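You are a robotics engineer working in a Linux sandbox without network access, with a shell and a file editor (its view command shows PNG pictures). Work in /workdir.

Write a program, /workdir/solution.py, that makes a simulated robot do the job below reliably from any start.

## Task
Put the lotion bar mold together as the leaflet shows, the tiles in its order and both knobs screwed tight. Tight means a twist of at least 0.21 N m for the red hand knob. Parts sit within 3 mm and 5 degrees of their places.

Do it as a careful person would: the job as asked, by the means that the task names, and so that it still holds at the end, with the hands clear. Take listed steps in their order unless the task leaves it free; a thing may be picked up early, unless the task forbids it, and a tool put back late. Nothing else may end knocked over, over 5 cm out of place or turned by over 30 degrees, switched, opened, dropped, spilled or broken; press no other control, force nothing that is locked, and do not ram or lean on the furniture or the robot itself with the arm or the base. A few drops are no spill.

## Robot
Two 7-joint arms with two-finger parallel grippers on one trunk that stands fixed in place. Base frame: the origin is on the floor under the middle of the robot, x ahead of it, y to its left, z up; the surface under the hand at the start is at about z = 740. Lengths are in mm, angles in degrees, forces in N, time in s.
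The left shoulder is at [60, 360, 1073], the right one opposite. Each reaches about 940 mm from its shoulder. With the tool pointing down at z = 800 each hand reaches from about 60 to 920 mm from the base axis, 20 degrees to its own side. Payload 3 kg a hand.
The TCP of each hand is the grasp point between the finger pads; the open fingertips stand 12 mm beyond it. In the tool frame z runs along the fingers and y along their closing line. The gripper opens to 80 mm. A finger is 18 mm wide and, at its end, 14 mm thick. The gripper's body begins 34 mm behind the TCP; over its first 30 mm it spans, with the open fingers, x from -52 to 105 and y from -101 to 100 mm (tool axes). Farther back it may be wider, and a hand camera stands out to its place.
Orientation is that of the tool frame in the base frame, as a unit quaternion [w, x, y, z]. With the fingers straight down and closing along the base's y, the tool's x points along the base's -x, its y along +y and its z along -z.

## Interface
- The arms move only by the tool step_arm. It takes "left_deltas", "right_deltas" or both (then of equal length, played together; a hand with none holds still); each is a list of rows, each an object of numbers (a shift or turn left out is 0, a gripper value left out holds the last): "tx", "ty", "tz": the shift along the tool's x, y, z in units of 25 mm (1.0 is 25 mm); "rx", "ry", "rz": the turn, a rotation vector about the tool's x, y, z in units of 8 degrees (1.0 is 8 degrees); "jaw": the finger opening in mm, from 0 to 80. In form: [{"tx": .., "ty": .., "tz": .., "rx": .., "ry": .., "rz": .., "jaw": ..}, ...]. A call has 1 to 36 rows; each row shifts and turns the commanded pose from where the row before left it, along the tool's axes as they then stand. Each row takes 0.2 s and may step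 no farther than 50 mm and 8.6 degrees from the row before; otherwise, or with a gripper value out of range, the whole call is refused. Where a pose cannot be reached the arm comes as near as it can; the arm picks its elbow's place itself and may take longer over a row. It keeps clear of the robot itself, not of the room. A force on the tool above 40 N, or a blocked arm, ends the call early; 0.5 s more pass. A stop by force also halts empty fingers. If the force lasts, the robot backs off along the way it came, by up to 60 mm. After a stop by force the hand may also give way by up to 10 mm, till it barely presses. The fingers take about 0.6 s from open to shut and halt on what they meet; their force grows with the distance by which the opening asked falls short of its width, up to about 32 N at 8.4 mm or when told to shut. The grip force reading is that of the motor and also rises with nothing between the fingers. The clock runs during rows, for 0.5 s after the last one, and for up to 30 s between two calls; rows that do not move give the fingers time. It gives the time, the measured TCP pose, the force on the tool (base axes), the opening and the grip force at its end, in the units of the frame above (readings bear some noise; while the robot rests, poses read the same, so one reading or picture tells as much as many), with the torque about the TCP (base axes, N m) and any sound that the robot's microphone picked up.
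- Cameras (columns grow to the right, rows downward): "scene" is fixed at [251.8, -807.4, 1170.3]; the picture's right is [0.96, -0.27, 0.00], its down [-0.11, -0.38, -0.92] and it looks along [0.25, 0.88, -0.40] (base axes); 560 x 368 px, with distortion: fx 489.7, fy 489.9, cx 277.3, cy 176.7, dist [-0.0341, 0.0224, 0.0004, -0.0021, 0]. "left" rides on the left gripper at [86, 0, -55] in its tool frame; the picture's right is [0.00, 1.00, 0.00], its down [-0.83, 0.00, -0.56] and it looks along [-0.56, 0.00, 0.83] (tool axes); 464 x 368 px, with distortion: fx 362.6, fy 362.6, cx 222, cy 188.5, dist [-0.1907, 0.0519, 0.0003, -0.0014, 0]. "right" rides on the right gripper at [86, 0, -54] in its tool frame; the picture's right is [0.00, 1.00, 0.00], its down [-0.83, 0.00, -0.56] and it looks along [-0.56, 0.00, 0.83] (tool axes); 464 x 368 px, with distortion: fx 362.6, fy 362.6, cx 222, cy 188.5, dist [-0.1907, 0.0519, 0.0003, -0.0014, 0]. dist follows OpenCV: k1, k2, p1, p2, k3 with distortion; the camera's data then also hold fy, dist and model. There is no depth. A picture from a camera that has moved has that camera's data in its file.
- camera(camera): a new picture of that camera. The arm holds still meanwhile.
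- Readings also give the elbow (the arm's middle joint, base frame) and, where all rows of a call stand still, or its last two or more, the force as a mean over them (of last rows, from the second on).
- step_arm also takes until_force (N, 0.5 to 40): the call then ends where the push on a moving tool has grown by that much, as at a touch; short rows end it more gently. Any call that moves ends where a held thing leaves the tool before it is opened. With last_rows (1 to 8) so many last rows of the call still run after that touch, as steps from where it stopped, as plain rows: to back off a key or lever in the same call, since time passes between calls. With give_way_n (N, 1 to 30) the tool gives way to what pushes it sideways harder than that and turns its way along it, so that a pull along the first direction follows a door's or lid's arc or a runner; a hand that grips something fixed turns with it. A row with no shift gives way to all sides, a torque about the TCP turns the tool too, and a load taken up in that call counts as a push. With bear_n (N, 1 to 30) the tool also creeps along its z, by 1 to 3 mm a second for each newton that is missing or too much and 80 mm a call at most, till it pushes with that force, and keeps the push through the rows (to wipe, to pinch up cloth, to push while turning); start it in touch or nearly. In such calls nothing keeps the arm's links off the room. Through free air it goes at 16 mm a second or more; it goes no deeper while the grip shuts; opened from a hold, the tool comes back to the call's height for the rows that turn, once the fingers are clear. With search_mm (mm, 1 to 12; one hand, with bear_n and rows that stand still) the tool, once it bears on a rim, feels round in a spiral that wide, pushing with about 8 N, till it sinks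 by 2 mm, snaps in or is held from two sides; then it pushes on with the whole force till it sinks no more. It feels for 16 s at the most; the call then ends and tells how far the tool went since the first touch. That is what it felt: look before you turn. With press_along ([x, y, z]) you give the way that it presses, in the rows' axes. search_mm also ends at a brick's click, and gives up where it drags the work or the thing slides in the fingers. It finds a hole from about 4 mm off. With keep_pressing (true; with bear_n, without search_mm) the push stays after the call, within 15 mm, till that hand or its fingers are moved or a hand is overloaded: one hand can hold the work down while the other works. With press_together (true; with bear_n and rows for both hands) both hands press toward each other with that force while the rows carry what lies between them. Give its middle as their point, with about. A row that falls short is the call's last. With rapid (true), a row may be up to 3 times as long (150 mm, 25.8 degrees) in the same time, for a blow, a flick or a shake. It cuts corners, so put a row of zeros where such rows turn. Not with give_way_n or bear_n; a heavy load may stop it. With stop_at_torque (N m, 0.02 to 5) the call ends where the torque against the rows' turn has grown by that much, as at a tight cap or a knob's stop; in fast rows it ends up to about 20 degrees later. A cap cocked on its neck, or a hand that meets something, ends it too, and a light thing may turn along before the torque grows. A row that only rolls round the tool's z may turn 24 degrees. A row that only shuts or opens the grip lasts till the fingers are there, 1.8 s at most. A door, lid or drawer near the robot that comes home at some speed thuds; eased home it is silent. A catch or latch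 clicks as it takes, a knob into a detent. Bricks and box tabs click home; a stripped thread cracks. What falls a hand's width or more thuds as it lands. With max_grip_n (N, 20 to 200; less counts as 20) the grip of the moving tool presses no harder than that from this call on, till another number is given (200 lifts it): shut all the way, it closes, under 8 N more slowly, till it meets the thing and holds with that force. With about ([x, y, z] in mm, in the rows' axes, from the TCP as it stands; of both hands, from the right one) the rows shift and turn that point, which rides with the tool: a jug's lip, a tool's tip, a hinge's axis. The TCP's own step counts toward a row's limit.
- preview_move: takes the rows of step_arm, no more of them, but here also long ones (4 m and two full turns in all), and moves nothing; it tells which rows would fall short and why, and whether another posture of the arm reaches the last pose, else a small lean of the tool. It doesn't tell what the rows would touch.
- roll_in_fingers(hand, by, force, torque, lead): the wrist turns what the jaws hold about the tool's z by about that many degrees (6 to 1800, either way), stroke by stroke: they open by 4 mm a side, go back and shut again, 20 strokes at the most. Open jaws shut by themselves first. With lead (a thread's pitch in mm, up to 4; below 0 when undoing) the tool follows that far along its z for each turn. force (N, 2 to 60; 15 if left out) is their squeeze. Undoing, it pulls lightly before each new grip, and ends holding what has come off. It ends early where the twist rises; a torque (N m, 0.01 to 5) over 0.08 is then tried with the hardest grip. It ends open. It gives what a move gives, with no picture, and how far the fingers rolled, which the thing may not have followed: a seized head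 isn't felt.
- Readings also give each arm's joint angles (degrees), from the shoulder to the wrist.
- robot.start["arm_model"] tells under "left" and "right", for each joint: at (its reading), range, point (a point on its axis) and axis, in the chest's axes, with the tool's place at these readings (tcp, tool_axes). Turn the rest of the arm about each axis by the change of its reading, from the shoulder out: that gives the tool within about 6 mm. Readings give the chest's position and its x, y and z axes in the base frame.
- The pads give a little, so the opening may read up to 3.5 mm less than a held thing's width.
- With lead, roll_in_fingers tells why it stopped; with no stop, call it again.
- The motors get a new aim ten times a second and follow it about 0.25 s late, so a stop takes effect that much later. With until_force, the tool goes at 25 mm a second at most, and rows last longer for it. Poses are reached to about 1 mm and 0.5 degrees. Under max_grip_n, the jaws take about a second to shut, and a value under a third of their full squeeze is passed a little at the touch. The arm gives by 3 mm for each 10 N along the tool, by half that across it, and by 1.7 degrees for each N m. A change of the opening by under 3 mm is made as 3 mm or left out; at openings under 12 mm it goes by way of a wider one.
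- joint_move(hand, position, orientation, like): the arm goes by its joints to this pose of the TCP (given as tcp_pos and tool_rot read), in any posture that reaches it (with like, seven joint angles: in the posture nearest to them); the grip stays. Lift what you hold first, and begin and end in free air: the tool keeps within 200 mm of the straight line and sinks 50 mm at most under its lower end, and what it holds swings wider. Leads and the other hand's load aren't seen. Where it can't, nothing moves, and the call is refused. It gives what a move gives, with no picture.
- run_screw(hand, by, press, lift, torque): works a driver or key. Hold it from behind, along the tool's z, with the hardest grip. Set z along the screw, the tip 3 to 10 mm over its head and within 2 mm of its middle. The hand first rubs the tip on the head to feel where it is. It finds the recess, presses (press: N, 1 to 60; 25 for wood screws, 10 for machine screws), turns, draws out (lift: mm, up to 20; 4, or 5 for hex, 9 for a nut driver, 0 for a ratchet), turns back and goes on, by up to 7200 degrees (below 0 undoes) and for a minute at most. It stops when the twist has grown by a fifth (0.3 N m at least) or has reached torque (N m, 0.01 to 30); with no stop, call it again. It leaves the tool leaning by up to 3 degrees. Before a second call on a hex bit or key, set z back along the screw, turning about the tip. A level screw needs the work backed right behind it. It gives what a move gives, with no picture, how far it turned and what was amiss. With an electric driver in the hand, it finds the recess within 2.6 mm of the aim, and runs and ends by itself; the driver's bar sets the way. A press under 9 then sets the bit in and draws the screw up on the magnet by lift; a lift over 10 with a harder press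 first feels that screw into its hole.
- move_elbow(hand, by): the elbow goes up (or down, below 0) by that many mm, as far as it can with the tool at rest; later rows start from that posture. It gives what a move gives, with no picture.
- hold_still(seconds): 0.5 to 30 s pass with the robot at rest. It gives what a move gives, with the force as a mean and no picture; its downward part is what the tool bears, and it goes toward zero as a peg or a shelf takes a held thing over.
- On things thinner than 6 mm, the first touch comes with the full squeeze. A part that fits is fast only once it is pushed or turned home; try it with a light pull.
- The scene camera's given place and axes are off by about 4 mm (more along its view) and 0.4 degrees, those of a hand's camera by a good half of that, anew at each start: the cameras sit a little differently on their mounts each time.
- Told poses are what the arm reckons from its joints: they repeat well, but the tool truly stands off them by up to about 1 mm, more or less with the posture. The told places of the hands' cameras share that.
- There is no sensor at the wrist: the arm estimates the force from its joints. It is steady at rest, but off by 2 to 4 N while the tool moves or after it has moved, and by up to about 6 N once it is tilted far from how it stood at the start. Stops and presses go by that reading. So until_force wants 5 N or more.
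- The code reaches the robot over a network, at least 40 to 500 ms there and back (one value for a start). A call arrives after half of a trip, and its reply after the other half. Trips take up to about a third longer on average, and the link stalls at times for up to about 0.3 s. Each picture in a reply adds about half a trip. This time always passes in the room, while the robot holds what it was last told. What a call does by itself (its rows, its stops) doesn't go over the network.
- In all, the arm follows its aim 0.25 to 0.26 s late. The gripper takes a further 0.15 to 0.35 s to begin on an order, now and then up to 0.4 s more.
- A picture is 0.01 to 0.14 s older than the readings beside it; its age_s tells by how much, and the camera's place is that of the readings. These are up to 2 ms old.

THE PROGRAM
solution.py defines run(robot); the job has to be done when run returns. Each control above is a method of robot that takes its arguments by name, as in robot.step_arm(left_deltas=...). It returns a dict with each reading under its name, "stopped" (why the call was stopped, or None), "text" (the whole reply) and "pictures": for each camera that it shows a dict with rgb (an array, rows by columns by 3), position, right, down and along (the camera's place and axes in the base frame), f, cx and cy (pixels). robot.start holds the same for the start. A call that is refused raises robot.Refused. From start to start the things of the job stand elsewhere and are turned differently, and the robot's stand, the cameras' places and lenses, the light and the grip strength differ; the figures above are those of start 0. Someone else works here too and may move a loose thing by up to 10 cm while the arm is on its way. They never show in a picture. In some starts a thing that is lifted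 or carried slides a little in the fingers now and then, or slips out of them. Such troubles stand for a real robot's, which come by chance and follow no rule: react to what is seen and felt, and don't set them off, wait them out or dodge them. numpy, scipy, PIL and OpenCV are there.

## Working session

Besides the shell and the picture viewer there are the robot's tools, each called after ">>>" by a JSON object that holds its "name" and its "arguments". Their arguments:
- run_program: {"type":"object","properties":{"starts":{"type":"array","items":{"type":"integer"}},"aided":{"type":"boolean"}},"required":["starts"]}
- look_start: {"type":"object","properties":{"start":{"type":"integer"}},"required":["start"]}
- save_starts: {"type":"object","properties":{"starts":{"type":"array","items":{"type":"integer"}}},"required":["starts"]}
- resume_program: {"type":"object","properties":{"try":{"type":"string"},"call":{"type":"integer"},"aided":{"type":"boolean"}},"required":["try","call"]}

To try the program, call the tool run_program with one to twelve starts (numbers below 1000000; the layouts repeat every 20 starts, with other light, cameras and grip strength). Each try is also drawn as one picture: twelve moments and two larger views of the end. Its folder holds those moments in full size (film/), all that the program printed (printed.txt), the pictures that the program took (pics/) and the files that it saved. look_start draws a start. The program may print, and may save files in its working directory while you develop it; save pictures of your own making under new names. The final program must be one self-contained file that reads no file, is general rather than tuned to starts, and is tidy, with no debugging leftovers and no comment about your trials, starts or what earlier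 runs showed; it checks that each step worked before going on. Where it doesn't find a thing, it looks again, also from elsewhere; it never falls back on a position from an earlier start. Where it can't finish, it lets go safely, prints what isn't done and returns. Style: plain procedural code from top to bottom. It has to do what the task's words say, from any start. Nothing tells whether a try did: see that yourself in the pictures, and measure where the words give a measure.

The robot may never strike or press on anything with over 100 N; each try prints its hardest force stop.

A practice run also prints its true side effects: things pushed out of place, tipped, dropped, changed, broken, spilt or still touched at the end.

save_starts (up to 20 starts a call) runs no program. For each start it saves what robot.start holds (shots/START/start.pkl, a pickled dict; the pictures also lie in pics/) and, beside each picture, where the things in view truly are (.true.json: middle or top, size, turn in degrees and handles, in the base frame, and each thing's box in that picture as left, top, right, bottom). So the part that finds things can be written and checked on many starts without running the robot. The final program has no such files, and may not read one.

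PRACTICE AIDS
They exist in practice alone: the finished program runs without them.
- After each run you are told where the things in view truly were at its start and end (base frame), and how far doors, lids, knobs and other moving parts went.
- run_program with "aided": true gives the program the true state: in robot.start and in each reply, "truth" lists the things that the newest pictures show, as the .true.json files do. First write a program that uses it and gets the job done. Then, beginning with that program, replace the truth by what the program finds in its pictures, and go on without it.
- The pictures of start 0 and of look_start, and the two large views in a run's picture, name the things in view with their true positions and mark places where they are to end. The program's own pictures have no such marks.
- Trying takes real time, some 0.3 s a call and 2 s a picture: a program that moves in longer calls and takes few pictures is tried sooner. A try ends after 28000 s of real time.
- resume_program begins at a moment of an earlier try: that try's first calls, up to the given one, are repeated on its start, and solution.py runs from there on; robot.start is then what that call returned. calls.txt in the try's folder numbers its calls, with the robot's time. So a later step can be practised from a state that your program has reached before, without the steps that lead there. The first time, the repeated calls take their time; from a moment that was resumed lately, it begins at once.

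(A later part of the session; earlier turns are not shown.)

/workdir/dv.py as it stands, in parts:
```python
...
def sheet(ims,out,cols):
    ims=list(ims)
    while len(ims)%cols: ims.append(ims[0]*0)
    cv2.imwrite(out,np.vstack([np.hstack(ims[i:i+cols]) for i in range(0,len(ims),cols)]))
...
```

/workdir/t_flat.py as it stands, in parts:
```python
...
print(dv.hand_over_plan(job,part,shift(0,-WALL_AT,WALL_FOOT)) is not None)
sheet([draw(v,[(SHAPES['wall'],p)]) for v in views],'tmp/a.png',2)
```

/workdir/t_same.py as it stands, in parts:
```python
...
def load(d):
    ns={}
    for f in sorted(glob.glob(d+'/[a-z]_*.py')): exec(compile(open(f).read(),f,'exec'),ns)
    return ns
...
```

>>> {"name": "run_program", "arguments": {"starts": [104,105,106,107,108,109,110,111,112,113,114,115]}}

```text
start 104: the program ran to its end; ended at 1388 s after 597 calls; force stops 0; side effects: none; picture: runs/046_start104/film.png
truly, at the start (base frame, mm): mold base middle [515.0, 35.0, 790.0], turned -88.0 degrees; honeycomb tile middle [513.0, 247.0, 756.0], turned 40.0 degrees; flower tile middle [616.0, 358.0, 756.0], turned -78.0 degrees; leaf tile middle [621.0, 259.0, 756.0], turned 59.0 degrees; star tile middle [533.0, 387.0, 752.0], turned -10.0 degrees; stripe tile middle [430.0, 312.0, 756.0], turned 167.0 degrees; long mold wall middle [377.0, 31.0, 772.0], turned -88.0 degrees; long mold wall middle [423.0, 32.0, 772.0], turned -88.0 degrees; mold end middle [632.0, -207.0, 769.0], turned 2.0 degrees; mold divider middle [589.0, -208.0, 769.0], turned 2.0 degrees; mold divider middle [546.0, -210.0, 769.0], turned 2.0 degrees; mold divider middle [503.0, -211.0, 769.0], turned 2.0 degrees; mold divider middle [460.0, -212.0, 769.0],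 turned 2.0 degrees; mold end middle [417.0, -213.0, 769.0], turned 2.0 degrees; clamp frame middle [629.0, 38.0, 766.0], turned -88.0 degrees; red hand knob middle [434.0, 242.0, 760.0], turned -88.0 degrees
truly, at the end (base frame, mm): mold base middle [509.0, 34.0, 790.0], turned -91.0 degrees; honeycomb tile middle [510.0, 114.0, 776.0], turned 89.0 degrees; flower tile middle [509.0, 74.0, 776.0], turned -91.0 degrees; leaf tile middle [509.0, 34.0, 776.0], turned 89.0 degrees; star tile middle [508.0, -6.0, 776.0], turned -91.0 degrees; stripe tile middle [508.0, -46.0, 776.0], turned 89.0 degrees; long mold wall middle [477.0, 34.0, 786.0], turned -91.0 degrees; long mold wall middle [540.0, 34.0, 786.0], turned -91.0 degrees; mold end middle [507.0, -68.0, 789.0], turned -91.0 degrees; mold divider middle [507.0, -26.0, 789.0], turned -91.0 degrees; mold divider middle [509.0, 54.0, 789.0], turned -91.0 degrees; mold divider middle [509.0, 94.0, 789.0], turned -91.0 degrees; mold divider middle [508.0, 14.0, 789.0], turned -91.0 degrees; mold end middle [510.0, 136.0, 789.0], turned -91.0 degrees; clamp frame middle [509.0, 34.0, 812.0], turned -91.0 degrees; red hand knob middle [506.0, -99.0, 826.0], turned -165.0 degrees
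The mold is put together and both knobs are tight.

start 105: the program ran to its end; ended at 1601 s after 703 calls; force stops 0; side effects: none; picture: runs/046_start105/film.png
truly, at the start (base frame, mm): mold base middle [510.0, 61.0, 790.0], turned -88.0 degrees; honeycomb tile middle [480.0, 282.0, 756.0], turned -11.0 degrees; flower tile middle [615.0, 468.0, 746.0], turned 99.0 degrees; leaf tile middle [635.0, 262.0, 756.0], turned 180.0 degrees; star tile middle [483.0, 452.0, 746.0], turned -139.0 degrees; stripe tile middle [380.0, 346.0, 756.0], turned 70.0 degrees; long mold wall middle [372.0, 58.0, 772.0], turned -88.0 degrees; long mold wall middle [418.0, 59.0, 772.0], turned -88.0 degrees; mold end middle [627.0, -180.0, 769.0], turned 2.0 degrees; mold divider middle [584.0, -182.0, 769.0], turned 2.0 degrees; mold divider middle [541.0, -183.0, 769.0], turned 2.0 degrees; mold divider middle [498.0, -184.0, 769.0], turned 2.0 degrees; mold divider middle [455.0, -185.0, 769.0], turned 2.0 degrees; mold end middle [412.0, -186.0, 769.0], turned 2.0 degrees; clamp frame middle [624.0, 65.0, 766.0], turned -88.0 degrees; red hand knob middle [414.0, 210.0, 760.0], turned -88.0 degrees
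truly, at the end (base frame, mm): mold base middle [505.0, 60.0, 790.0], turned -90.0 degrees; honeycomb tile middle [505.0, 140.0, 776.0], turned -90.0 degrees; flower tile middle [505.0, 100.0, 776.0], turned 90.0 degrees; leaf tile middle [505.0, 60.0, 776.0], turned 90.0 degrees; star tile middle [505.0, 20.0, 776.0], turned 90.0 degrees; stripe tile middle [505.0, -20.0, 776.0], turned 90.0 degrees; long mold wall middle [473.0, 60.0, 786.0], turned -90.0 degrees; long mold wall middle [537.0, 60.0, 786.0], turned -90.0 degrees; mold end middle [504.0, -42.0, 789.0], turned -90.0 degrees; mold divider middle [504.0, 0.0, 789.0], turned 90.0 degrees; mold divider middle [505.0, 80.0, 789.0], turned -90.0 degrees; mold divider middle [505.0, 120.0, 789.0], turned 89.0 degrees; mold divider middle [505.0, 40.0, 789.0], turned -90.0 degrees; mold end middle [505.0, 162.0, 789.0], turned -90.0 degrees; clamp frame middle [505.0, 60.0, 812.0], turned -90.0 degrees; red hand knob middle [504.0, -73.0, 826.0], turned -153.0 degrees
The mold is put together and both knobs are tight.

start 106: the program ran to its end; ended at 1426 s after 557 calls; force stops 0; side effects: none; picture: runs/046_start106/film.png
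truly, at the start (base frame, mm): mold base middle [602.0, -41.0, 790.0], turned 88.0 degrees; honeycomb tile middle [629.0, 183.0, 756.0], turned -114.0 degrees; flower tile middle [667.0, 310.0, 756.0], turned -179.0 degrees; leaf tile middle [705.0, 200.0, 756.0], turned -90.0 degrees; star tile middle [522.0, 313.0, 756.0], turned -73.0 degrees; stripe tile middle [611.0, 303.0, 756.0], turned -166.0 degrees; long mold wall middle [476.0, -9.0, 772.0], turned -90.0 degrees; long mold wall middle [522.0, -9.0, 772.0], turned -90.0 degrees; mold end middle [724.0, -255.0, 769.0], turned 0.0 degrees; mold divider middle [681.0, -255.0, 769.0], turned 0.0 degrees; mold divider middle [638.0, -255.0, 769.0], turned 0.0 degrees; mold divider middle [595.0, -254.0, 769.0], turned 0.0 degrees; mold divider middle [552.0, -254.0, 769.0], turned 0.0 degrees; mold end middle [509.0, -254.0, 769.0], turned 0.0 degrees; clamp frame middle [728.0, -10.0, 766.0], turned -90.0 degrees; red hand knob middle [445.0, 257.0, 754.0], turned 57.0 degrees
truly, at the end (base frame, mm): mold base middle [597.0, -42.0, 790.0], turned 86.0 degrees; honeycomb tile middle [592.0, -122.0, 776.0], turned -94.0 degrees; flower tile middle [594.0, -82.0, 776.0], turned 86.0 degrees; leaf tile middle [597.0, -42.0, 776.0], turned -93.0 degrees; star tile middle [599.0, -2.0, 776.0], turned -93.0 degrees; stripe tile middle [601.0, 38.0, 776.0], turned 87.0 degrees; long mold wall middle [628.0, -44.0, 786.0], turned -94.0 degrees; long mold wall middle [565.0, -40.0, 786.0], turned -94.0 degrees; mold end middle [590.0, -144.0, 789.0], turned -94.0 degrees; mold divider middle [593.0, -102.0, 789.0], turned -94.0 degrees; mold divider middle [598.0, -22.0, 789.0], turned -93.0 degrees; mold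 divider middle [600.0, 18.0, 789.0], turned -94.0 degrees; mold divider middle [595.0, -62.0, 789.0], turned -94.0 degrees; mold end middle [603.0, 60.0, 789.0], turned -94.0 degrees; clamp frame middle [597.0, -42.0, 812.0], turned -93.0 degrees; red hand knob middle [605.0, 91.0, 826.0], turned 62.0 degrees
The mold is put together and both knobs are tight.

start 107: the program ran to its end; ended at 1310 s after 537 calls; force stops 0; side effects: none; picture: runs/046_start107/film.png
truly, at the start (base frame, mm): mold base middle [661.0, 140.0, 790.0], turned -90.0 degrees; honeycomb tile middle [651.0, 350.0, 756.0], turned -90.0 degrees; flower tile middle [704.0, 513.0, 746.0], turned 40.0 degrees; leaf tile middle [779.0, 359.0, 756.0], turned -117.0 degrees; star tile middle [555.0, 501.0, 752.0], turned 27.0 degrees; stripe tile middle [540.0, 415.0, 756.0], turned -104.0 degrees; long mold wall middle [523.0, 140.0, 772.0], turned -90.0 degrees; long mold wall middle [569.0, 140.0, 772.0], turned -90.0 degrees; mold end middle [771.0, -105.0, 769.0], turned 0.0 degrees; mold divider middle [728.0, -105.0, 769.0], turned 0.0 degrees; mold divider middle [685.0, -105.0, 769.0], turned 0.0 degrees; mold divider middle [642.0, -105.0, 769.0], turned 0.0 degrees; mold divider middle [599.0, -105.0, 769.0], turned 0.0 degrees; mold end middle [556.0, -105.0, 769.0], turned 0.0 degrees; clamp frame middle [775.0, 140.0, 766.0], turned -90.0 degrees; red hand knob middle [586.0, 350.0, 760.0], turned -90.0 degrees
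truly, at the end (base frame, mm): mold base middle [654.0, 139.0, 790.0], turned -91.0 degrees; honeycomb tile middle [656.0, 219.0, 776.0], turned -91.0 degrees; flower tile middle [656.0, 179.0, 776.0], turned -91.0 degrees; leaf tile middle [655.0, 139.0, 776.0], turned -91.0 degrees; star tile middle [654.0, 99.0, 776.0], turned -91.0 degrees; stripe tile middle [653.0, 59.0, 776.0], turned -91.0 degrees; long mold wall middle [623.0, 140.0, 786.0], turned -91.0 degrees; long mold wall middle [687.0, 138.0, 786.0], turned -91.0 degrees; mold end middle [652.0, 37.0, 789.0], turned -91.0 degrees; mold divider middle [654.0, 79.0, 789.0], turned -92.0 degrees; mold divider middle [654.0, 119.0, 789.0], turned 88.0 degrees; mold divider middle [656.0, 199.0, 789.0], turned 88.0 degrees; mold divider middle [655.0, 159.0, 789.0], turned 88.0 degrees; mold end middle [657.0, 241.0, 789.0], turned 88.0 degrees; clamp frame middle [655.0, 139.0, 812.0], turned -91.0 degrees; red hand knob middle [652.0, 6.0, 826.0], turned -132.0 degrees
The mold is put together and both knobs are tight.

start 108: the program ran to its end; ended at 1489 s after 557 calls; force stops 0; side effects: none; picture: runs/046_start108/film.png
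truly, at the start (base frame, mm): mold base middle [511.0, 90.0, 790.0], turned -90.0 degrees; honeycomb tile middle [487.0, 309.0, 756.0], turned -70.0 degrees; flower tile middle [641.0, 431.0, 753.0], turned 111.0 degrees; leaf tile middle [570.0, 315.0, 756.0], turned -13.0 degrees; star tile middle [402.0, 414.0, 756.0], turned 40.0 degrees; stripe tile middle [522.0, 478.0, 746.0], turned -68.0 degrees; long mold wall middle [373.0, 90.0, 772.0], turned -90.0 degrees; long mold wall middle [419.0, 90.0, 772.0], turned -90.0 degrees; mold end middle [621.0, -155.0, 769.0], turned 0.0 degrees; mold divider middle [578.0, -155.0, 769.0], turned 0.0 degrees; mold divider middle [535.0, -155.0, 769.0], turned 0.0 degrees; mold divider middle [492.0, -155.0, 769.0], turned 0.0 degrees; mold divider middle [449.0, -155.0, 769.0], turned 0.0 degrees; mold end middle [406.0, -155.0, 769.0], turned 0.0 degrees; clamp frame middle [625.0, 90.0, 766.0], turned -90.0 degrees; red hand knob middle [405.0, 265.0, 760.0], turned 162.0 degrees
truly, at the end (base frame, mm): mold base middle [505.0, 89.0, 790.0], turned -91.0 degrees; honeycomb tile middle [506.0, 168.0, 776.0], turned -90.0 degrees; flower tile middle [506.0, 129.0, 776.0], turned 89.0 degrees; leaf tile middle [505.0, 88.0, 776.0], turned -91.0 degrees; star tile middle [505.0, 48.0, 776.0], turned -91.0 degrees; stripe tile middle [505.0, 8.0, 776.0], turned -91.0 degrees; long mold wall middle [474.0, 89.0, 786.0], turned -91.0 degrees; long mold wall middle [537.0, 88.0, 786.0], turned -91.0 degrees; mold end middle [507.0, 190.0, 789.0], turned 90.0 degrees; mold divider middle [506.0, 148.0, 789.0], turned 89.0 degrees; mold divider middle [506.0, 69.0, 789.0], turned -90.0 degrees; mold divider middle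 [506.0, 108.0, 789.0], turned 90.0 degrees; mold divider middle [505.0, 29.0, 789.0], turned -91.0 degrees; mold end middle [505.0, -14.0, 789.0], turned -90.0 degrees; clamp frame middle [506.0, 88.0, 812.0], turned -91.0 degrees; red hand knob middle [504.0, -44.0, 826.0], turned 112.0 degrees
The mold is put together and both knobs are tight.

start 109: the program ran to its end; ended at 1279 s after 552 calls; force stops 0; side effects: none; picture: runs/046_start109/film.png
truly, at the start (base frame, mm): mold base middle [513.0, 14.0, 790.0], turned -88.0 degrees; honeycomb tile middle [517.0, 205.0, 756.0], turned -170.0 degrees; flower tile middle [452.0, 284.0, 756.0], turned -99.0 degrees; leaf tile middle [639.0, 211.0, 756.0], turned 107.0 degrees; star tile middle [447.0, 422.0, 746.0], turned 176.0 degrees; stripe tile middle [547.0, 437.0, 746.0], turned -34.0 degrees; long mold wall middle [376.0, 9.0, 772.0], turned -88.0 degrees; long mold wall middle [422.0, 11.0, 772.0], turned -88.0 degrees; mold end middle [633.0, -227.0, 769.0], turned 2.0 degrees; mold divider middle [590.0, -228.0, 769.0], turned 2.0 degrees; mold divider middle [547.0, -230.0, 769.0], turned 2.0 degrees; mold divider middle [504.0, -232.0, 769.0], turned 2.0 degrees; mold divider middle [461.0, -233.0, 769.0], turned 2.0 degrees; mold end middle [418.0, -235.0, 769.0], turned 2.0 degrees; clamp frame middle [627.0, 18.0, 766.0], turned -88.0 degrees; red hand knob middle [431.0, 221.0, 760.0], turned -88.0 degrees
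truly, at the end (base frame, mm): mold base middle [506.0, 10.0, 790.0], turned -89.0 degrees; honeycomb tile middle [505.0, 91.0, 776.0], turned 91.0 degrees; flower tile middle [506.0, 50.0, 776.0], turned -89.0 degrees; leaf tile middle [507.0, 11.0, 776.0], turned 91.0 degrees; star tile middle [508.0, -29.0, 776.0], turned 91.0 degrees; stripe tile middle [508.0, -70.0, 776.0], turned -89.0 degrees; long mold wall middle [475.0, 10.0, 786.0], turned -89.0 degrees; long mold wall middle [539.0, 11.0, 786.0], turned -89.0 degrees; mold end middle [509.0, -91.0, 789.0], turned -89.0 degrees; mold divider middle [508.0, -49.0, 789.0], turned -89.0 degrees; mold divider middle [507.0, 31.0, 789.0], turned -89.0 degrees; mold divider middle [506.0, 71.0, 789.0], turned -89.0 degrees; mold divider middle [507.0, -9.0, 789.0], turned -89.0 degrees; mold end middle [505.0, 113.0, 789.0], turned -89.0 degrees; clamp frame middle [507.0, 10.0, 812.0], turned -89.0 degrees; red hand knob middle [509.0, -123.0, 826.0], turned -165.0 degrees
The mold is put together and both knobs are tight.

start 110: the program ran to its end; ended at 1654 s after 744 calls; force stops 0; side effects: none; picture: runs/046_start110/film.png
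truly, at the start (base frame, mm): mold base middle [564.0, -16.0, 790.0], turned -88.0 degrees; honeycomb tile middle [569.0, 197.0, 756.0], turned 136.0 degrees; flower tile middle [560.0, 283.0, 756.0], turned 27.0 degrees; leaf tile middle [646.0, 197.0, 756.0], turned -88.0 degrees; star tile middle [629.0, 383.0, 746.0], turned 105.0 degrees; stripe tile middle [488.0, 313.0, 756.0], turned -169.0 degrees; long mold wall middle [426.0, -22.0, 772.0], turned -88.0 degrees; long mold wall middle [472.0, -20.0, 772.0], turned -88.0 degrees; mold end middle [684.0, -256.0, 769.0], turned 2.0 degrees; mold divider middle [641.0, -258.0, 769.0], turned 2.0 degrees; mold divider middle [598.0, -260.0, 769.0], turned 2.0 degrees; mold divider middle [555.0, -262.0, 769.0], turned 2.0 degrees; mold divider middle [512.0, -263.0, 769.0], turned 2.0 degrees; mold end middle [469.0, -265.0, 769.0], turned 2.0 degrees; clamp frame middle [678.0, -11.0, 766.0], turned -88.0 degrees; red hand knob middle [481.0, 191.0, 760.0], turned -88.0 degrees
truly, at the end (base frame, mm): mold base middle [561.0, -16.0, 790.0], turned -88.0 degrees; honeycomb tile middle [557.0, 64.0, 776.0], turned 93.0 degrees; flower tile middle [560.0, 24.0, 776.0], turned -88.0 degrees; leaf tile middle [561.0, -16.0, 776.0], turned -88.0 degrees; star tile middle [563.0, -56.0, 776.0], turned 92.0 degrees; stripe tile middle [565.0, -96.0, 776.0], turned 92.0 degrees; long mold wall middle [529.0, -17.0, 786.0], turned -88.0 degrees; long mold wall middle [593.0, -15.0, 786.0], turned -88.0 degrees; mold end middle [566.0, -118.0, 789.0], turned -88.0 degrees; mold divider middle [564.0, -75.0, 789.0], turned -88.0 degrees; mold divider middle [560.0, 4.0, 789.0], turned -88.0 degrees; mold divider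 middle [559.0, 44.0, 789.0], turned -88.0 degrees; mold divider middle [562.0, -36.0, 789.0], turned -88.0 degrees; mold end middle [557.0, 86.0, 789.0], turned -88.0 degrees; clamp frame middle [562.0, -16.0, 812.0], turned -88.0 degrees; red hand knob middle [566.0, -149.0, 826.0], turned -135.0 degrees
The mold is put together and both knobs are tight.

start 111: the program ran to its end; ended at 1621 s after 709 calls; force stops 0; side effects: none; picture: runs/046_start111/film.png
truly, at the start (base frame, mm): mold base middle [516.0, -48.0, 790.0], turned -89.0 degrees; honeycomb tile middle [504.0, 161.0, 756.0], turned -89.0 degrees; flower tile middle [559.0, 274.0, 756.0], turned 177.0 degrees; leaf tile middle [636.0, 177.0, 756.0], turned 99.0 degrees; star tile middle [549.0, 354.0, 746.0], turned 90.0 degrees; stripe tile middle [456.0, 263.0, 756.0], turned 48.0 degrees; long mold wall middle [378.0, -50.0, 772.0], turned -89.0 degrees; long mold wall middle [424.0, -49.0, 772.0], turned -89.0 degrees; mold end middle [629.0, -292.0, 769.0], turned 1.0 degrees; mold divider middle [586.0, -293.0, 769.0], turned 1.0 degrees; mold divider middle [543.0, -293.0, 769.0], turned 1.0 degrees; mold divider middle [500.0, -294.0, 769.0], turned 1.0 degrees; mold divider middle [457.0, -294.0, 769.0], turned 1.0 degrees; mold end middle [414.0, -295.0, 769.0], turned 1.0 degrees; clamp frame middle [630.0, -47.0, 766.0], turned -89.0 degrees; red hand knob middle [439.0, 161.0, 760.0], turned -89.0 degrees
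truly, at the end (base frame, mm): mold base middle [505.0, -47.0, 790.0], turned -94.0 degrees; honeycomb tile middle [510.0, 32.0, 776.0], turned -93.0 degrees; flower tile middle [507.0, -8.0, 776.0], turned 86.0 degrees; leaf tile middle [505.0, -48.0, 776.0], turned 86.0 degrees; star tile middle [503.0, -88.0, 776.0], turned 86.0 degrees; stripe tile middle [500.0, -128.0, 776.0], turned 86.0 degrees; long mold wall middle [473.0, -46.0, 786.0], turned -94.0 degrees; long mold wall middle [537.0, -50.0, 786.0], turned -94.0 degrees; mold end middle [499.0, -149.0, 789.0], turned -94.0 degrees; mold divider middle [502.0, -108.0, 789.0], turned -94.0 degrees; mold divider middle [507.0, -28.0, 789.0], turned -93.0 degrees; mold divider middle [509.0, 12.0, 789.0], turned -94.0 degrees; mold divider middle [504.0, -67.0, 789.0], turned -94.0 degrees; mold end middle [512.0, 54.0, 789.0], turned -94.0 degrees; clamp frame middle [506.0, -48.0, 812.0], turned -94.0 degrees; red hand knob middle [496.0, -180.0, 826.0], turned -141.0 degrees
The mold is put together and both knobs are tight.

start 112: the program ran to its end; ended at 1276 s after 565 calls; force stops 0; side effects: none; picture: runs/046_start112/film.png
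truly, at the start (base frame, mm): mold base middle [506.0, 26.0, 790.0], turned -89.0 degrees; honeycomb tile middle [567.0, 236.0, 756.0], turned -172.0 degrees; flower tile middle [544.0, 415.0, 746.0], turned -94.0 degrees; leaf tile middle [635.0, 230.0, 756.0], turned -26.0 degrees; star tile middle [391.0, 309.0, 756.0], turned -89.0 degrees; stripe tile middle [583.0, 312.0, 756.0], turned 146.0 degrees; long mold wall middle [368.0, 24.0, 772.0], turned -89.0 degrees; long mold wall middle [414.0, 24.0, 772.0], turned -89.0 degrees; mold end middle [621.0, -217.0, 769.0], turned 1.0 degrees; mold divider middle [578.0, -218.0, 769.0], turned 1.0 degrees; mold divider middle [535.0, -219.0, 769.0], turned 1.0 degrees; mold divider middle [492.0, -219.0, 769.0], turned 1.0 degrees; mold divider middle [449.0, -220.0, 769.0], turned 1.0 degrees; mold end middle [406.0, -221.0, 769.0], turned 1.0 degrees; clamp frame middle [620.0, 28.0, 766.0], turned -89.0 degrees; red hand knob middle [427.0, 235.0, 760.0], turned -89.0 degrees
truly, at the end (base frame, mm): mold base middle [501.0, 24.0, 790.0], turned -90.0 degrees; honeycomb tile middle [501.0, 104.0, 776.0], turned 90.0 degrees; flower tile middle [501.0, 65.0, 776.0], turned -90.0 degrees; leaf tile middle [501.0, 25.0, 776.0], turned -90.0 degrees; long mold wall middle [470.0, 24.0, 786.0], turned -90.0 degrees; long mold wall middle [534.0, 24.0, 786.0], turned -90.0 degrees; mold end middle [501.0, -78.0, 789.0], turned -90.0 degrees; mold divider middle [501.0, -36.0, 789.0], turned -90.0 degrees; mold divider middle [502.0, 44.0, 789.0], turned -90.0 degrees; mold divider middle [502.0, 84.0, 789.0], turned -90.0 degrees; mold divider middle [501.0, 4.0, 789.0], turned -90.0 degrees; mold end middle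 [502.0, 126.0, 789.0], turned -90.0 degrees; clamp frame middle [502.0, 24.0, 812.0], turned -90.0 degrees; red hand knob middle [500.0, -109.0, 826.0], turned -160.0 degrees; red hand knob middle [502.0, 157.0, 826.0], turned -89.0 degrees; guest towel middle [696.0, -453.0, 759.0], its own corners [[640.0, -344.0, 743.0], [624.0, -482.0, 759.0], [586.0, -562.0, 747.0], [714.0, -356.0, 790.0]], 33% lying open
The mold is put together and both knobs are tight.

start 113: the program ran to its end; ended at 1335 s after 578 calls; force stops 0; side effects: none; picture: runs/046_start113/film.png
truly, at the start (base frame, mm): mold base middle [503.0, -13.0, 790.0], turned -90.0 degrees; honeycomb tile middle [528.0, 193.0, 756.0], turned -4.0 degrees; flower tile middle [401.0, 274.0, 756.0], turned 68.0 degrees; leaf tile middle [619.0, 197.0, 756.0], turned 176.0 degrees; star tile middle [376.0, 389.0, 746.0], turned 64.0 degrees; stripe tile middle [507.0, 308.0, 756.0], turned 26.0 degrees; long mold wall middle [365.0, -12.0, 772.0], turned -90.0 degrees; long mold wall middle [411.0, -12.0, 772.0], turned -90.0 degrees; mold end middle [612.0, -258.0, 769.0], turned 0.0 degrees; mold divider middle [569.0, -258.0, 769.0], turned 0.0 degrees; mold divider middle [526.0, -258.0, 769.0], turned 0.0 degrees; mold divider middle [483.0, -257.0, 769.0], turned 0.0 degrees; mold divider middle [440.0, -257.0, 769.0], turned 0.0 degrees; mold end middle [397.0, -257.0, 769.0], turned 0.0 degrees; clamp frame middle [617.0, -13.0, 766.0], turned -90.0 degrees; red hand knob middle [429.0, 198.0, 760.0], turned -90.0 degrees
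truly, at the end (base frame, mm): mold base middle [501.0, -10.0, 790.0], turned -94.0 degrees; honeycomb tile middle [505.0, 69.0, 776.0], turned -94.0 degrees; flower tile middle [503.0, 30.0, 776.0], turned 87.0 degrees; leaf tile middle [501.0, -10.0, 776.0], turned 87.0 degrees; star tile middle [498.0, -50.0, 776.0], turned 87.0 degrees; stripe tile middle [496.0, -90.0, 776.0], turned -94.0 degrees; long mold wall middle [468.0, -9.0, 786.0], turned -93.0 degrees; long mold wall middle [532.0, -12.0, 786.0], turned -94.0 degrees; mold end middle [494.0, -112.0, 789.0], turned -94.0 degrees; mold divider middle [497.0, -70.0, 789.0], turned -93.0 degrees; mold divider middle [501.0, 10.0, 789.0], turned -93.0 degrees; mold divider middle [504.0, 49.0, 789.0], turned -93.0 degrees; mold divider middle [499.0, -30.0, 789.0], turned -93.0 degrees; mold end middle [506.0, 92.0, 789.0], turned -93.0 degrees; clamp frame middle [501.0, -10.0, 812.0], turned -93.0 degrees; red hand knob middle [492.0, -143.0, 826.0], turned -158.0 degrees
The mold is put together and both knobs are tight.

start 114: the program ran to its end; ended at 1378 s after 562 calls; force stops 0; side effects: none; picture: runs/046_start114/film.png
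truly, at the start (base frame, mm): mold base middle [575.0, 115.0, 790.0], turned -90.0 degrees; honeycomb tile middle [596.0, 314.0, 756.0], turned -46.0 degrees; flower tile middle [687.0, 406.0, 756.0], turned 30.0 degrees; leaf tile middle [676.0, 301.0, 756.0], turned 74.0 degrees; star tile middle [591.0, 391.0, 756.0], turned 51.0 degrees; stripe tile middle [608.0, 495.0, 746.0], turned -169.0 degrees; long mold wall middle [437.0, 116.0, 772.0], turned -90.0 degrees; long mold wall middle [483.0, 116.0, 772.0], turned -90.0 degrees; mold end middle [683.0, -131.0, 769.0], turned 0.0 degrees; mold divider middle [640.0, -131.0, 769.0], turned 0.0 degrees; mold divider middle [597.0, -130.0, 769.0], turned 0.0 degrees; mold divider middle [554.0, -130.0, 769.0], turned 0.0 degrees; mold divider middle [511.0, -130.0, 769.0], turned 0.0 degrees; mold end middle [468.0, -129.0, 769.0], turned 0.0 degrees; clamp frame middle [689.0, 114.0, 766.0], turned -90.0 degrees; red hand knob middle [481.0, 270.0, 760.0], turned 102.0 degrees
truly, at the end (base frame, mm): mold base middle [570.0, 110.0, 790.0], turned -92.0 degrees; honeycomb tile middle [572.0, 190.0, 776.0], turned -91.0 degrees; flower tile middle [571.0, 150.0, 776.0], turned -91.0 degrees; leaf tile middle [570.0, 110.0, 776.0], turned 88.0 degrees; star tile middle [569.0, 70.0, 776.0], turned 88.0 degrees; stripe tile middle [568.0, 30.0, 776.0], turned 89.0 degrees; long mold wall middle [538.0, 110.0, 786.0], turned -92.0 degrees; long mold wall middle [602.0, 109.0, 786.0], turned -92.0 degrees; mold end middle [567.0, 8.0, 789.0], turned -92.0 degrees; mold divider middle [569.0, 50.0, 789.0], turned -91.0 degrees; mold divider middle [571.0, 130.0, 789.0], turned 89.0 degrees; mold divider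 middle [572.0, 170.0, 789.0], turned 89.0 degrees; mold divider middle [570.0, 90.0, 789.0], turned 89.0 degrees; mold end middle [573.0, 212.0, 789.0], turned 89.0 degrees; clamp frame middle [570.0, 109.0, 812.0], turned -92.0 degrees; red hand knob middle [566.0, -23.0, 826.0], turned 49.0 degrees
The mold is put together and both knobs are tight.

start 115: the program ran to its end; ended at 1409 s after 572 calls; force stops 0; side effects: none; picture: runs/046_start115/film.png
truly, at the start (base frame, mm): mold base middle [561.0, -10.0, 790.0], turned -90.0 degrees; honeycomb tile middle [551.0, 200.0, 756.0], turned -90.0 degrees; flower tile middle [625.0, 330.0, 754.0], turned 15.0 degrees; leaf tile middle [627.0, 223.0, 756.0], turned -172.0 degrees; star tile middle [541.0, 380.0, 746.0], turned -66.0 degrees; stripe tile middle [697.0, 268.0, 756.0], turned 159.0 degrees; long mold wall middle [423.0, -10.0, 772.0], turned -90.0 degrees; long mold wall middle [469.0, -10.0, 772.0], turned -90.0 degrees; mold end middle [671.0, -255.0, 769.0], turned 0.0 degrees; mold divider middle [628.0, -255.0, 769.0], turned 0.0 degrees; mold divider middle [585.0, -255.0, 769.0], turned 0.0 degrees; mold divider middle [542.0, -255.0, 769.0], turned 0.0 degrees; mold divider middle [499.0, -255.0, 769.0], turned 0.0 degrees; mold end middle [456.0, -255.0, 769.0], turned 0.0 degrees; clamp frame middle [675.0, -10.0, 766.0], turned -90.0 degrees; red hand knob middle [473.0, 182.0, 760.0], turned 87.0 degrees
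truly, at the end (base frame, mm): mold base middle [556.0, -13.0, 790.0], turned -93.0 degrees; honeycomb tile middle [560.0, 67.0, 776.0], turned -92.0 degrees; flower tile middle [558.0, 27.0, 776.0], turned -92.0 degrees; leaf tile middle [556.0, -13.0, 776.0], turned 88.0 degrees; star tile middle [554.0, -54.0, 776.0], turned -93.0 degrees; stripe tile middle [552.0, -93.0, 776.0], turned 87.0 degrees; long mold wall middle [524.0, -12.0, 786.0], turned -93.0 degrees; long mold wall middle [588.0, -15.0, 786.0], turned -93.0 degrees; mold end middle [551.0, -115.0, 789.0], turned -93.0 degrees; mold divider middle [553.0, -73.0, 789.0], turned -93.0 degrees; mold divider middle [557.0, 6.0, 789.0], turned -93.0 degrees; mold divider middle [559.0, 46.0, 789.0], turned -92.0 degrees; mold divider middle [555.0, -34.0, 789.0], turned -93.0 degrees; mold end middle [561.0, 88.0, 789.0], turned -92.0 degrees; clamp frame middle [557.0, -14.0, 812.0], turned -93.0 degrees; red hand knob middle [549.0, -146.0, 826.0], turned 5.0 degrees
The mold is put together and both knobs are tight.
```

```bash
cd /workdir && md5sum solution.py; ls runs/046_start112 runs/046_start112/film; ls runs/046_start112/pics | tail -8; ls runs/046_start112/pics | wc -l
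```

```text
98145a852fb52e53516213ed1ebce2e3  solution.py
runs/046_start112:
calls.txt
film
film.png
pics
printed.txt
solution.py

runs/046_start112/film:
00_0s.png
01_35s.png
02_82s.png
03_123s.png
04_171s.png
05_255s.png
06_393s.png
07_543s.png
08_712s.png
09_854s.png
10_1086s.png
11_1276s.png
606_right.json
606_right.png
612_right.json
612_right.png
617_right.json
617_right.png
619_right.json
619_right.png
318
```

View /workdir/runs/046_start112/film.png

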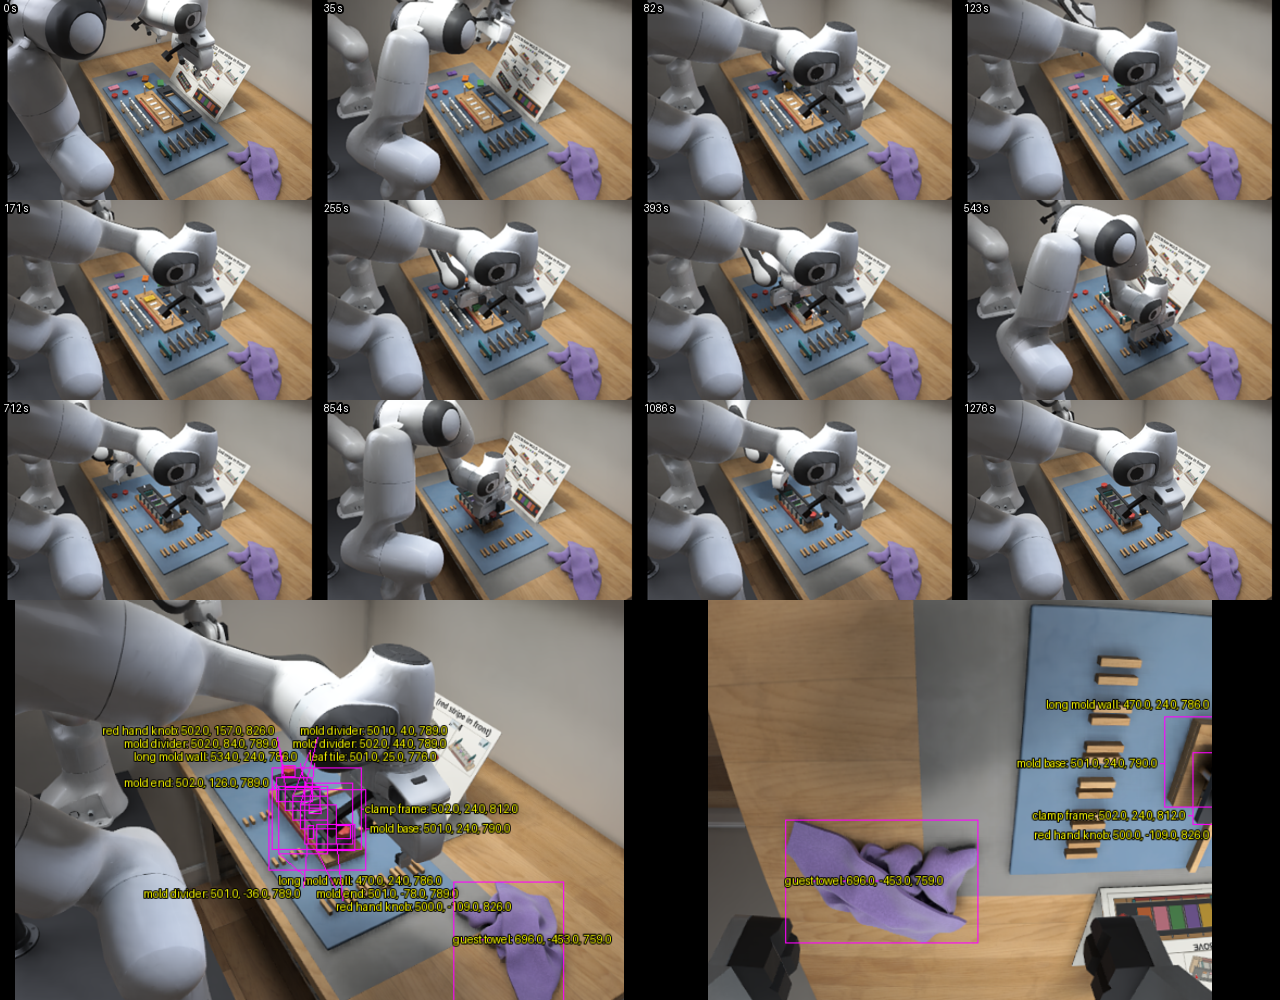

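```bash
cd /workdir && cat > endpics.py <<'E'
import sys,glob,cv2,numpy as np,os
ims=[]
for r in sys.argv[1:]:
    for p in sorted(glob.glob(r+'/pics/*.png'),key=lambda p:int(os.path.basename(p).split('_')[0]))[-2:]:
        im=cv2.rotate(cv2.imread(p),cv2.ROTATE_180); cv2.putText(im,r.split('start')[1]+' '+os.path.basename(p)[:-4],(130,18),0,0.55,(0,255,255),2); ims.append(im)
while len(ims)%4: ims.append(ims[0]*0)
for k in range(0,len(ims),12):
    part=ims[k:k+12]; cv2.imwrite(f'tmp/end{k//12}.png',np.vstack([np.hstack(part[i:i+4]) for i in range(0,len(part),4)]))
E
python endpics.py $(ls -d runs/046_start*)
```

```text
(no output)
```

View /workdir/tmp/end0.png

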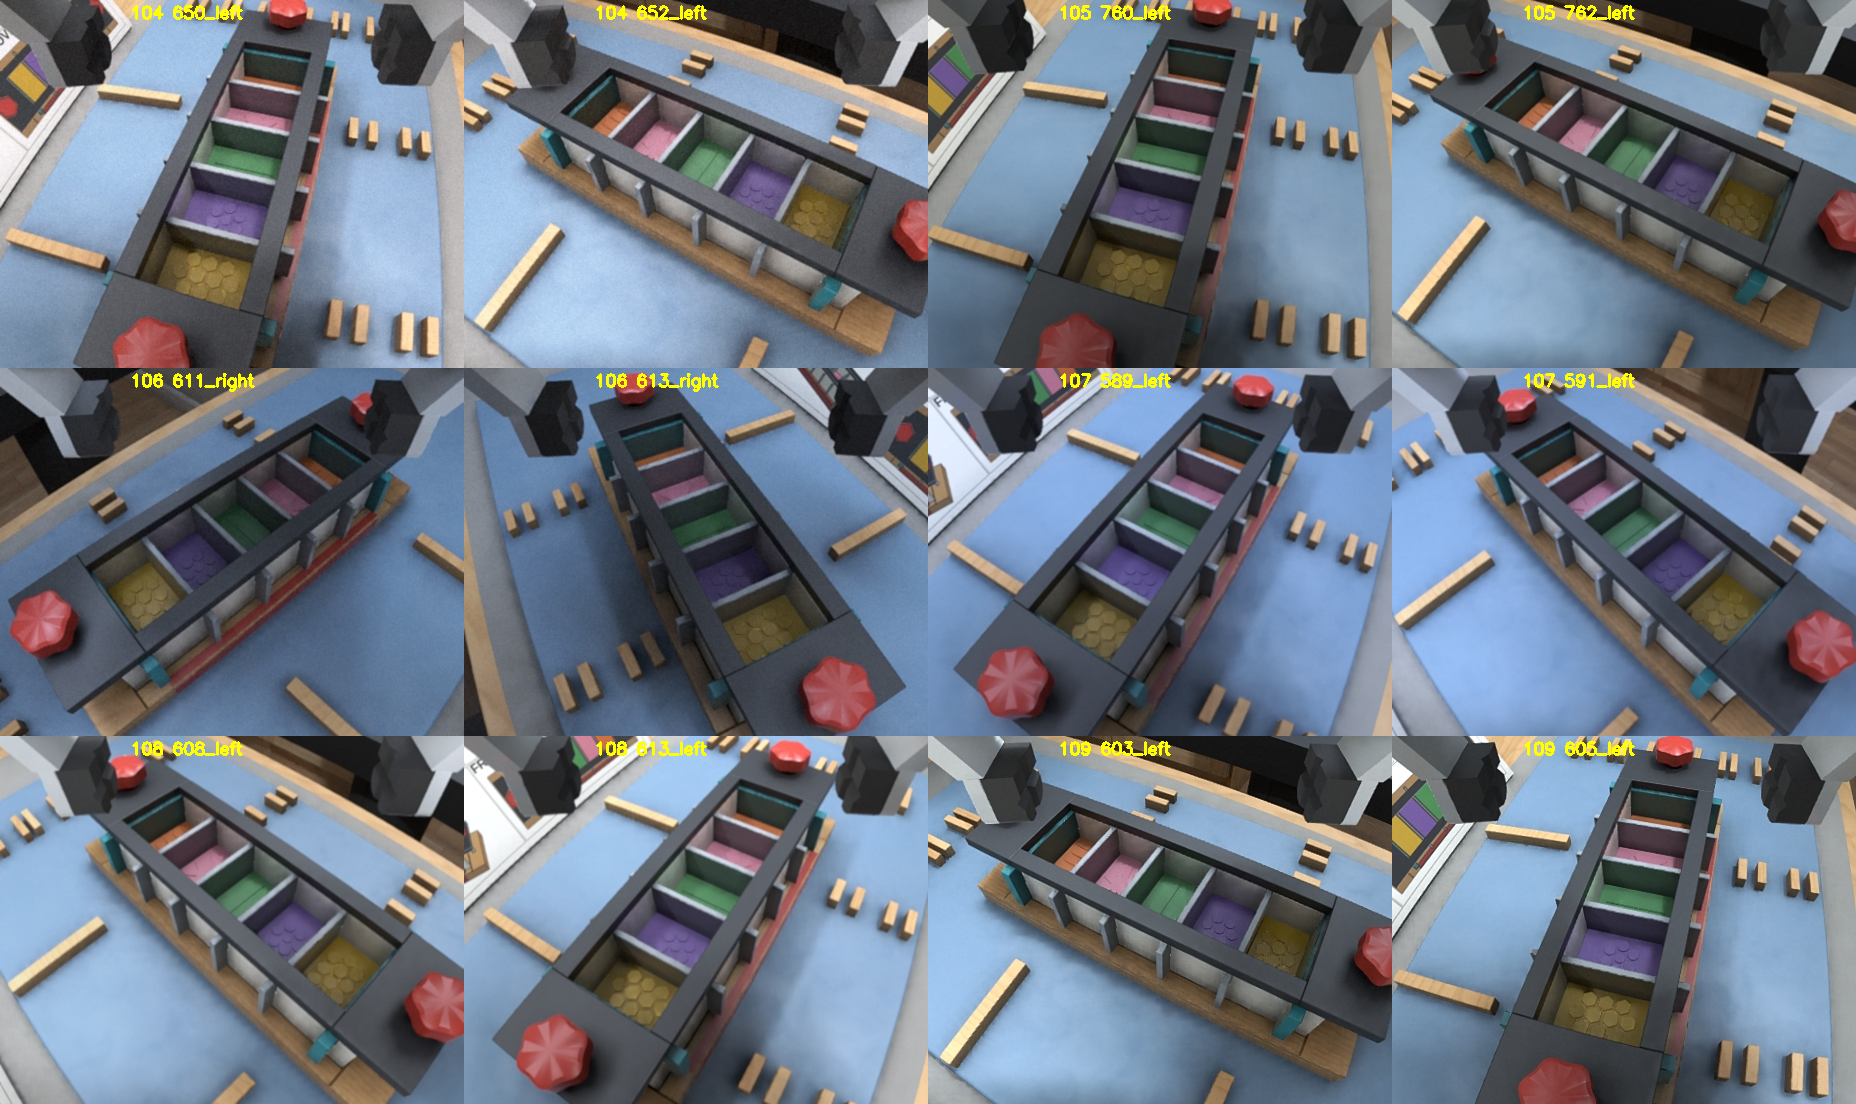

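View /workdir/tmp/end1.png

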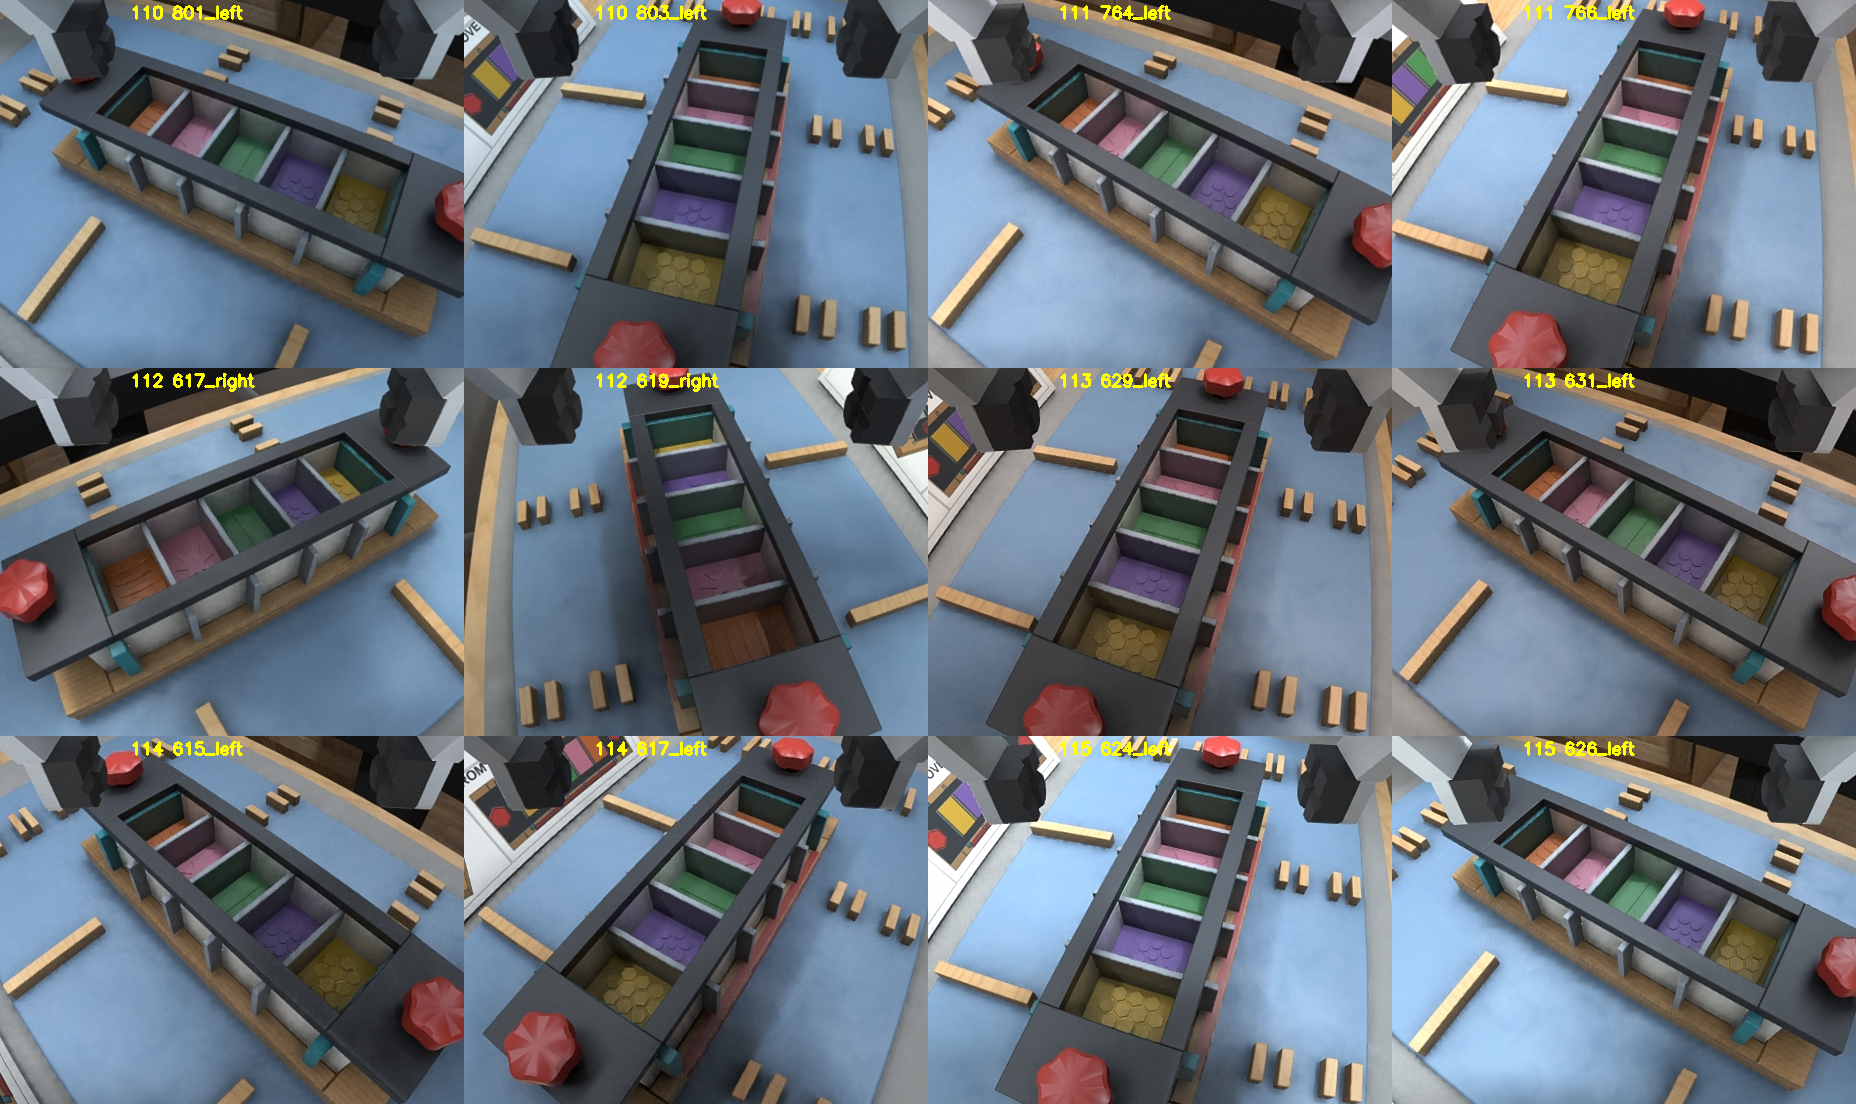

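```bash
cd /workdir && cat runs/046_start105/pics/762_left.json | head -c 900; echo; cat > plain_ev.py <<'E'
"""what a plain run did, from the places of its pictures"""
from dv import *
import os
def pic(p):
    d=json.load(open(p[:-4]+'.json')); d['rgb']=cv2.imread(p)[:,:,::-1]; return d
def pics(r): return sorted([p for p in glob.glob(r+'/pics/*.png') if 'scene' not in p and not os.path.basename(p).startswith('000')],key=lambda p:int(os.path.basename(p).split('_')[0]))
if __name__=='__main__':
  for r in sys.argv[1:]:
    P=pics(r); Z=[json.load(open(p[:-4]+'.json'))['position'][2] for p in P]
    hi=[os.path.basename(p)[:-4] for i,p in enumerate(P) if Z[i]>1100 and (i==0 or Z[i-1]<=1100)]
    print(r,len(P),'pictures; surveys at',hi,'rolls',open(r+'/calls.txt').read().count('roll_in'))
E
python plain_ev.py $(ls -d runs/046_start*)
```

```text
{"position": [631.6, 133.7, 986.0], "right": [0.4991, -0.8665, -0.0038], "down": [-0.7149, -0.4142, 0.5633], "along": [-0.4897, -0.2784, -0.8263], "f": 362.6, "cx": 222.0, "cy": 188.5, "fy": 362.6, "dist": [-0.1907, 0.0519, 0.0003, -0.0014, 0], "model": "radial", "age_s": 0.036}
runs/046_start104 162 pictures; surveys at ['006_left', '161_left'] rolls 10
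runs/046_start105 188 pictures; surveys at ['006_left', '178_left', '314_left'] rolls 12
runs/046_start106 149 pictures; surveys at ['006_left'] rolls 10
runs/046_start107 148 pictures; surveys at ['006_left'] rolls 12
runs/046_start108 145 pictures; surveys at ['006_left'] rolls 10
runs/046_start109 146 pictures; surveys at ['006_left'] rolls 10
runs/046_start110 206 pictures; surveys at ['006_left', '140_left', '311_left', '373_left'] rolls 8
runs/046_start111 190 pictures; surveys at ['006_left', '241_left', '532_left'] rolls 10
runs/046_start112 156 pictures; surveys at ['006_left', '103_left'] rolls 7
runs/046_start113 148 pictures; surveys at ['006_left'] rolls 12
runs/046_start114 144 pictures; surveys at ['006_left'] rolls 10
runs/046_start115 152 pictures; surveys at ['006_left'] rolls 10
```

```bash
cd /workdir && cat > seq.py <<'E'
"""seq.py RUN:NUMBER:BEFORE:AFTER ... : a row of pictures round each number"""
from plain_ev import *
rows=[]
for a in sys.argv[1:]:
    r,n,b,c=a.split(':'); r='runs/'+r; P=pics(r); i=next(i for i,p in enumerate(P) if int(os.path.basename(p).split('_')[0])>=int(n))
    for p in P[i-int(b):i+int(c)]:
        im=cv2.resize(cv2.rotate(cv2.imread(p),cv2.ROTATE_180),None,fx=0.66,fy=0.66,interpolation=cv2.INTER_AREA); cv2.putText(im,r.split('start')[1]+' '+os.path.basename(p)[:-4],(80,16),0,0.5,(0,255,255),2); rows.append(im)
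sheet(rows,'tmp/a.png',6)
E
python seq.py 046_start104:161:5:1 046_start105:178:5:1 046_start105:314:5:1 046_start112:103:5:1 && cp tmp/a.png tmp/b.png && python seq.py 046_start110:140:5:1 046_start110:311:5:1 046_start110:373:5:1 046_start111:241:5:1 046_start111:532:5:1
```

```text
(no output)
```

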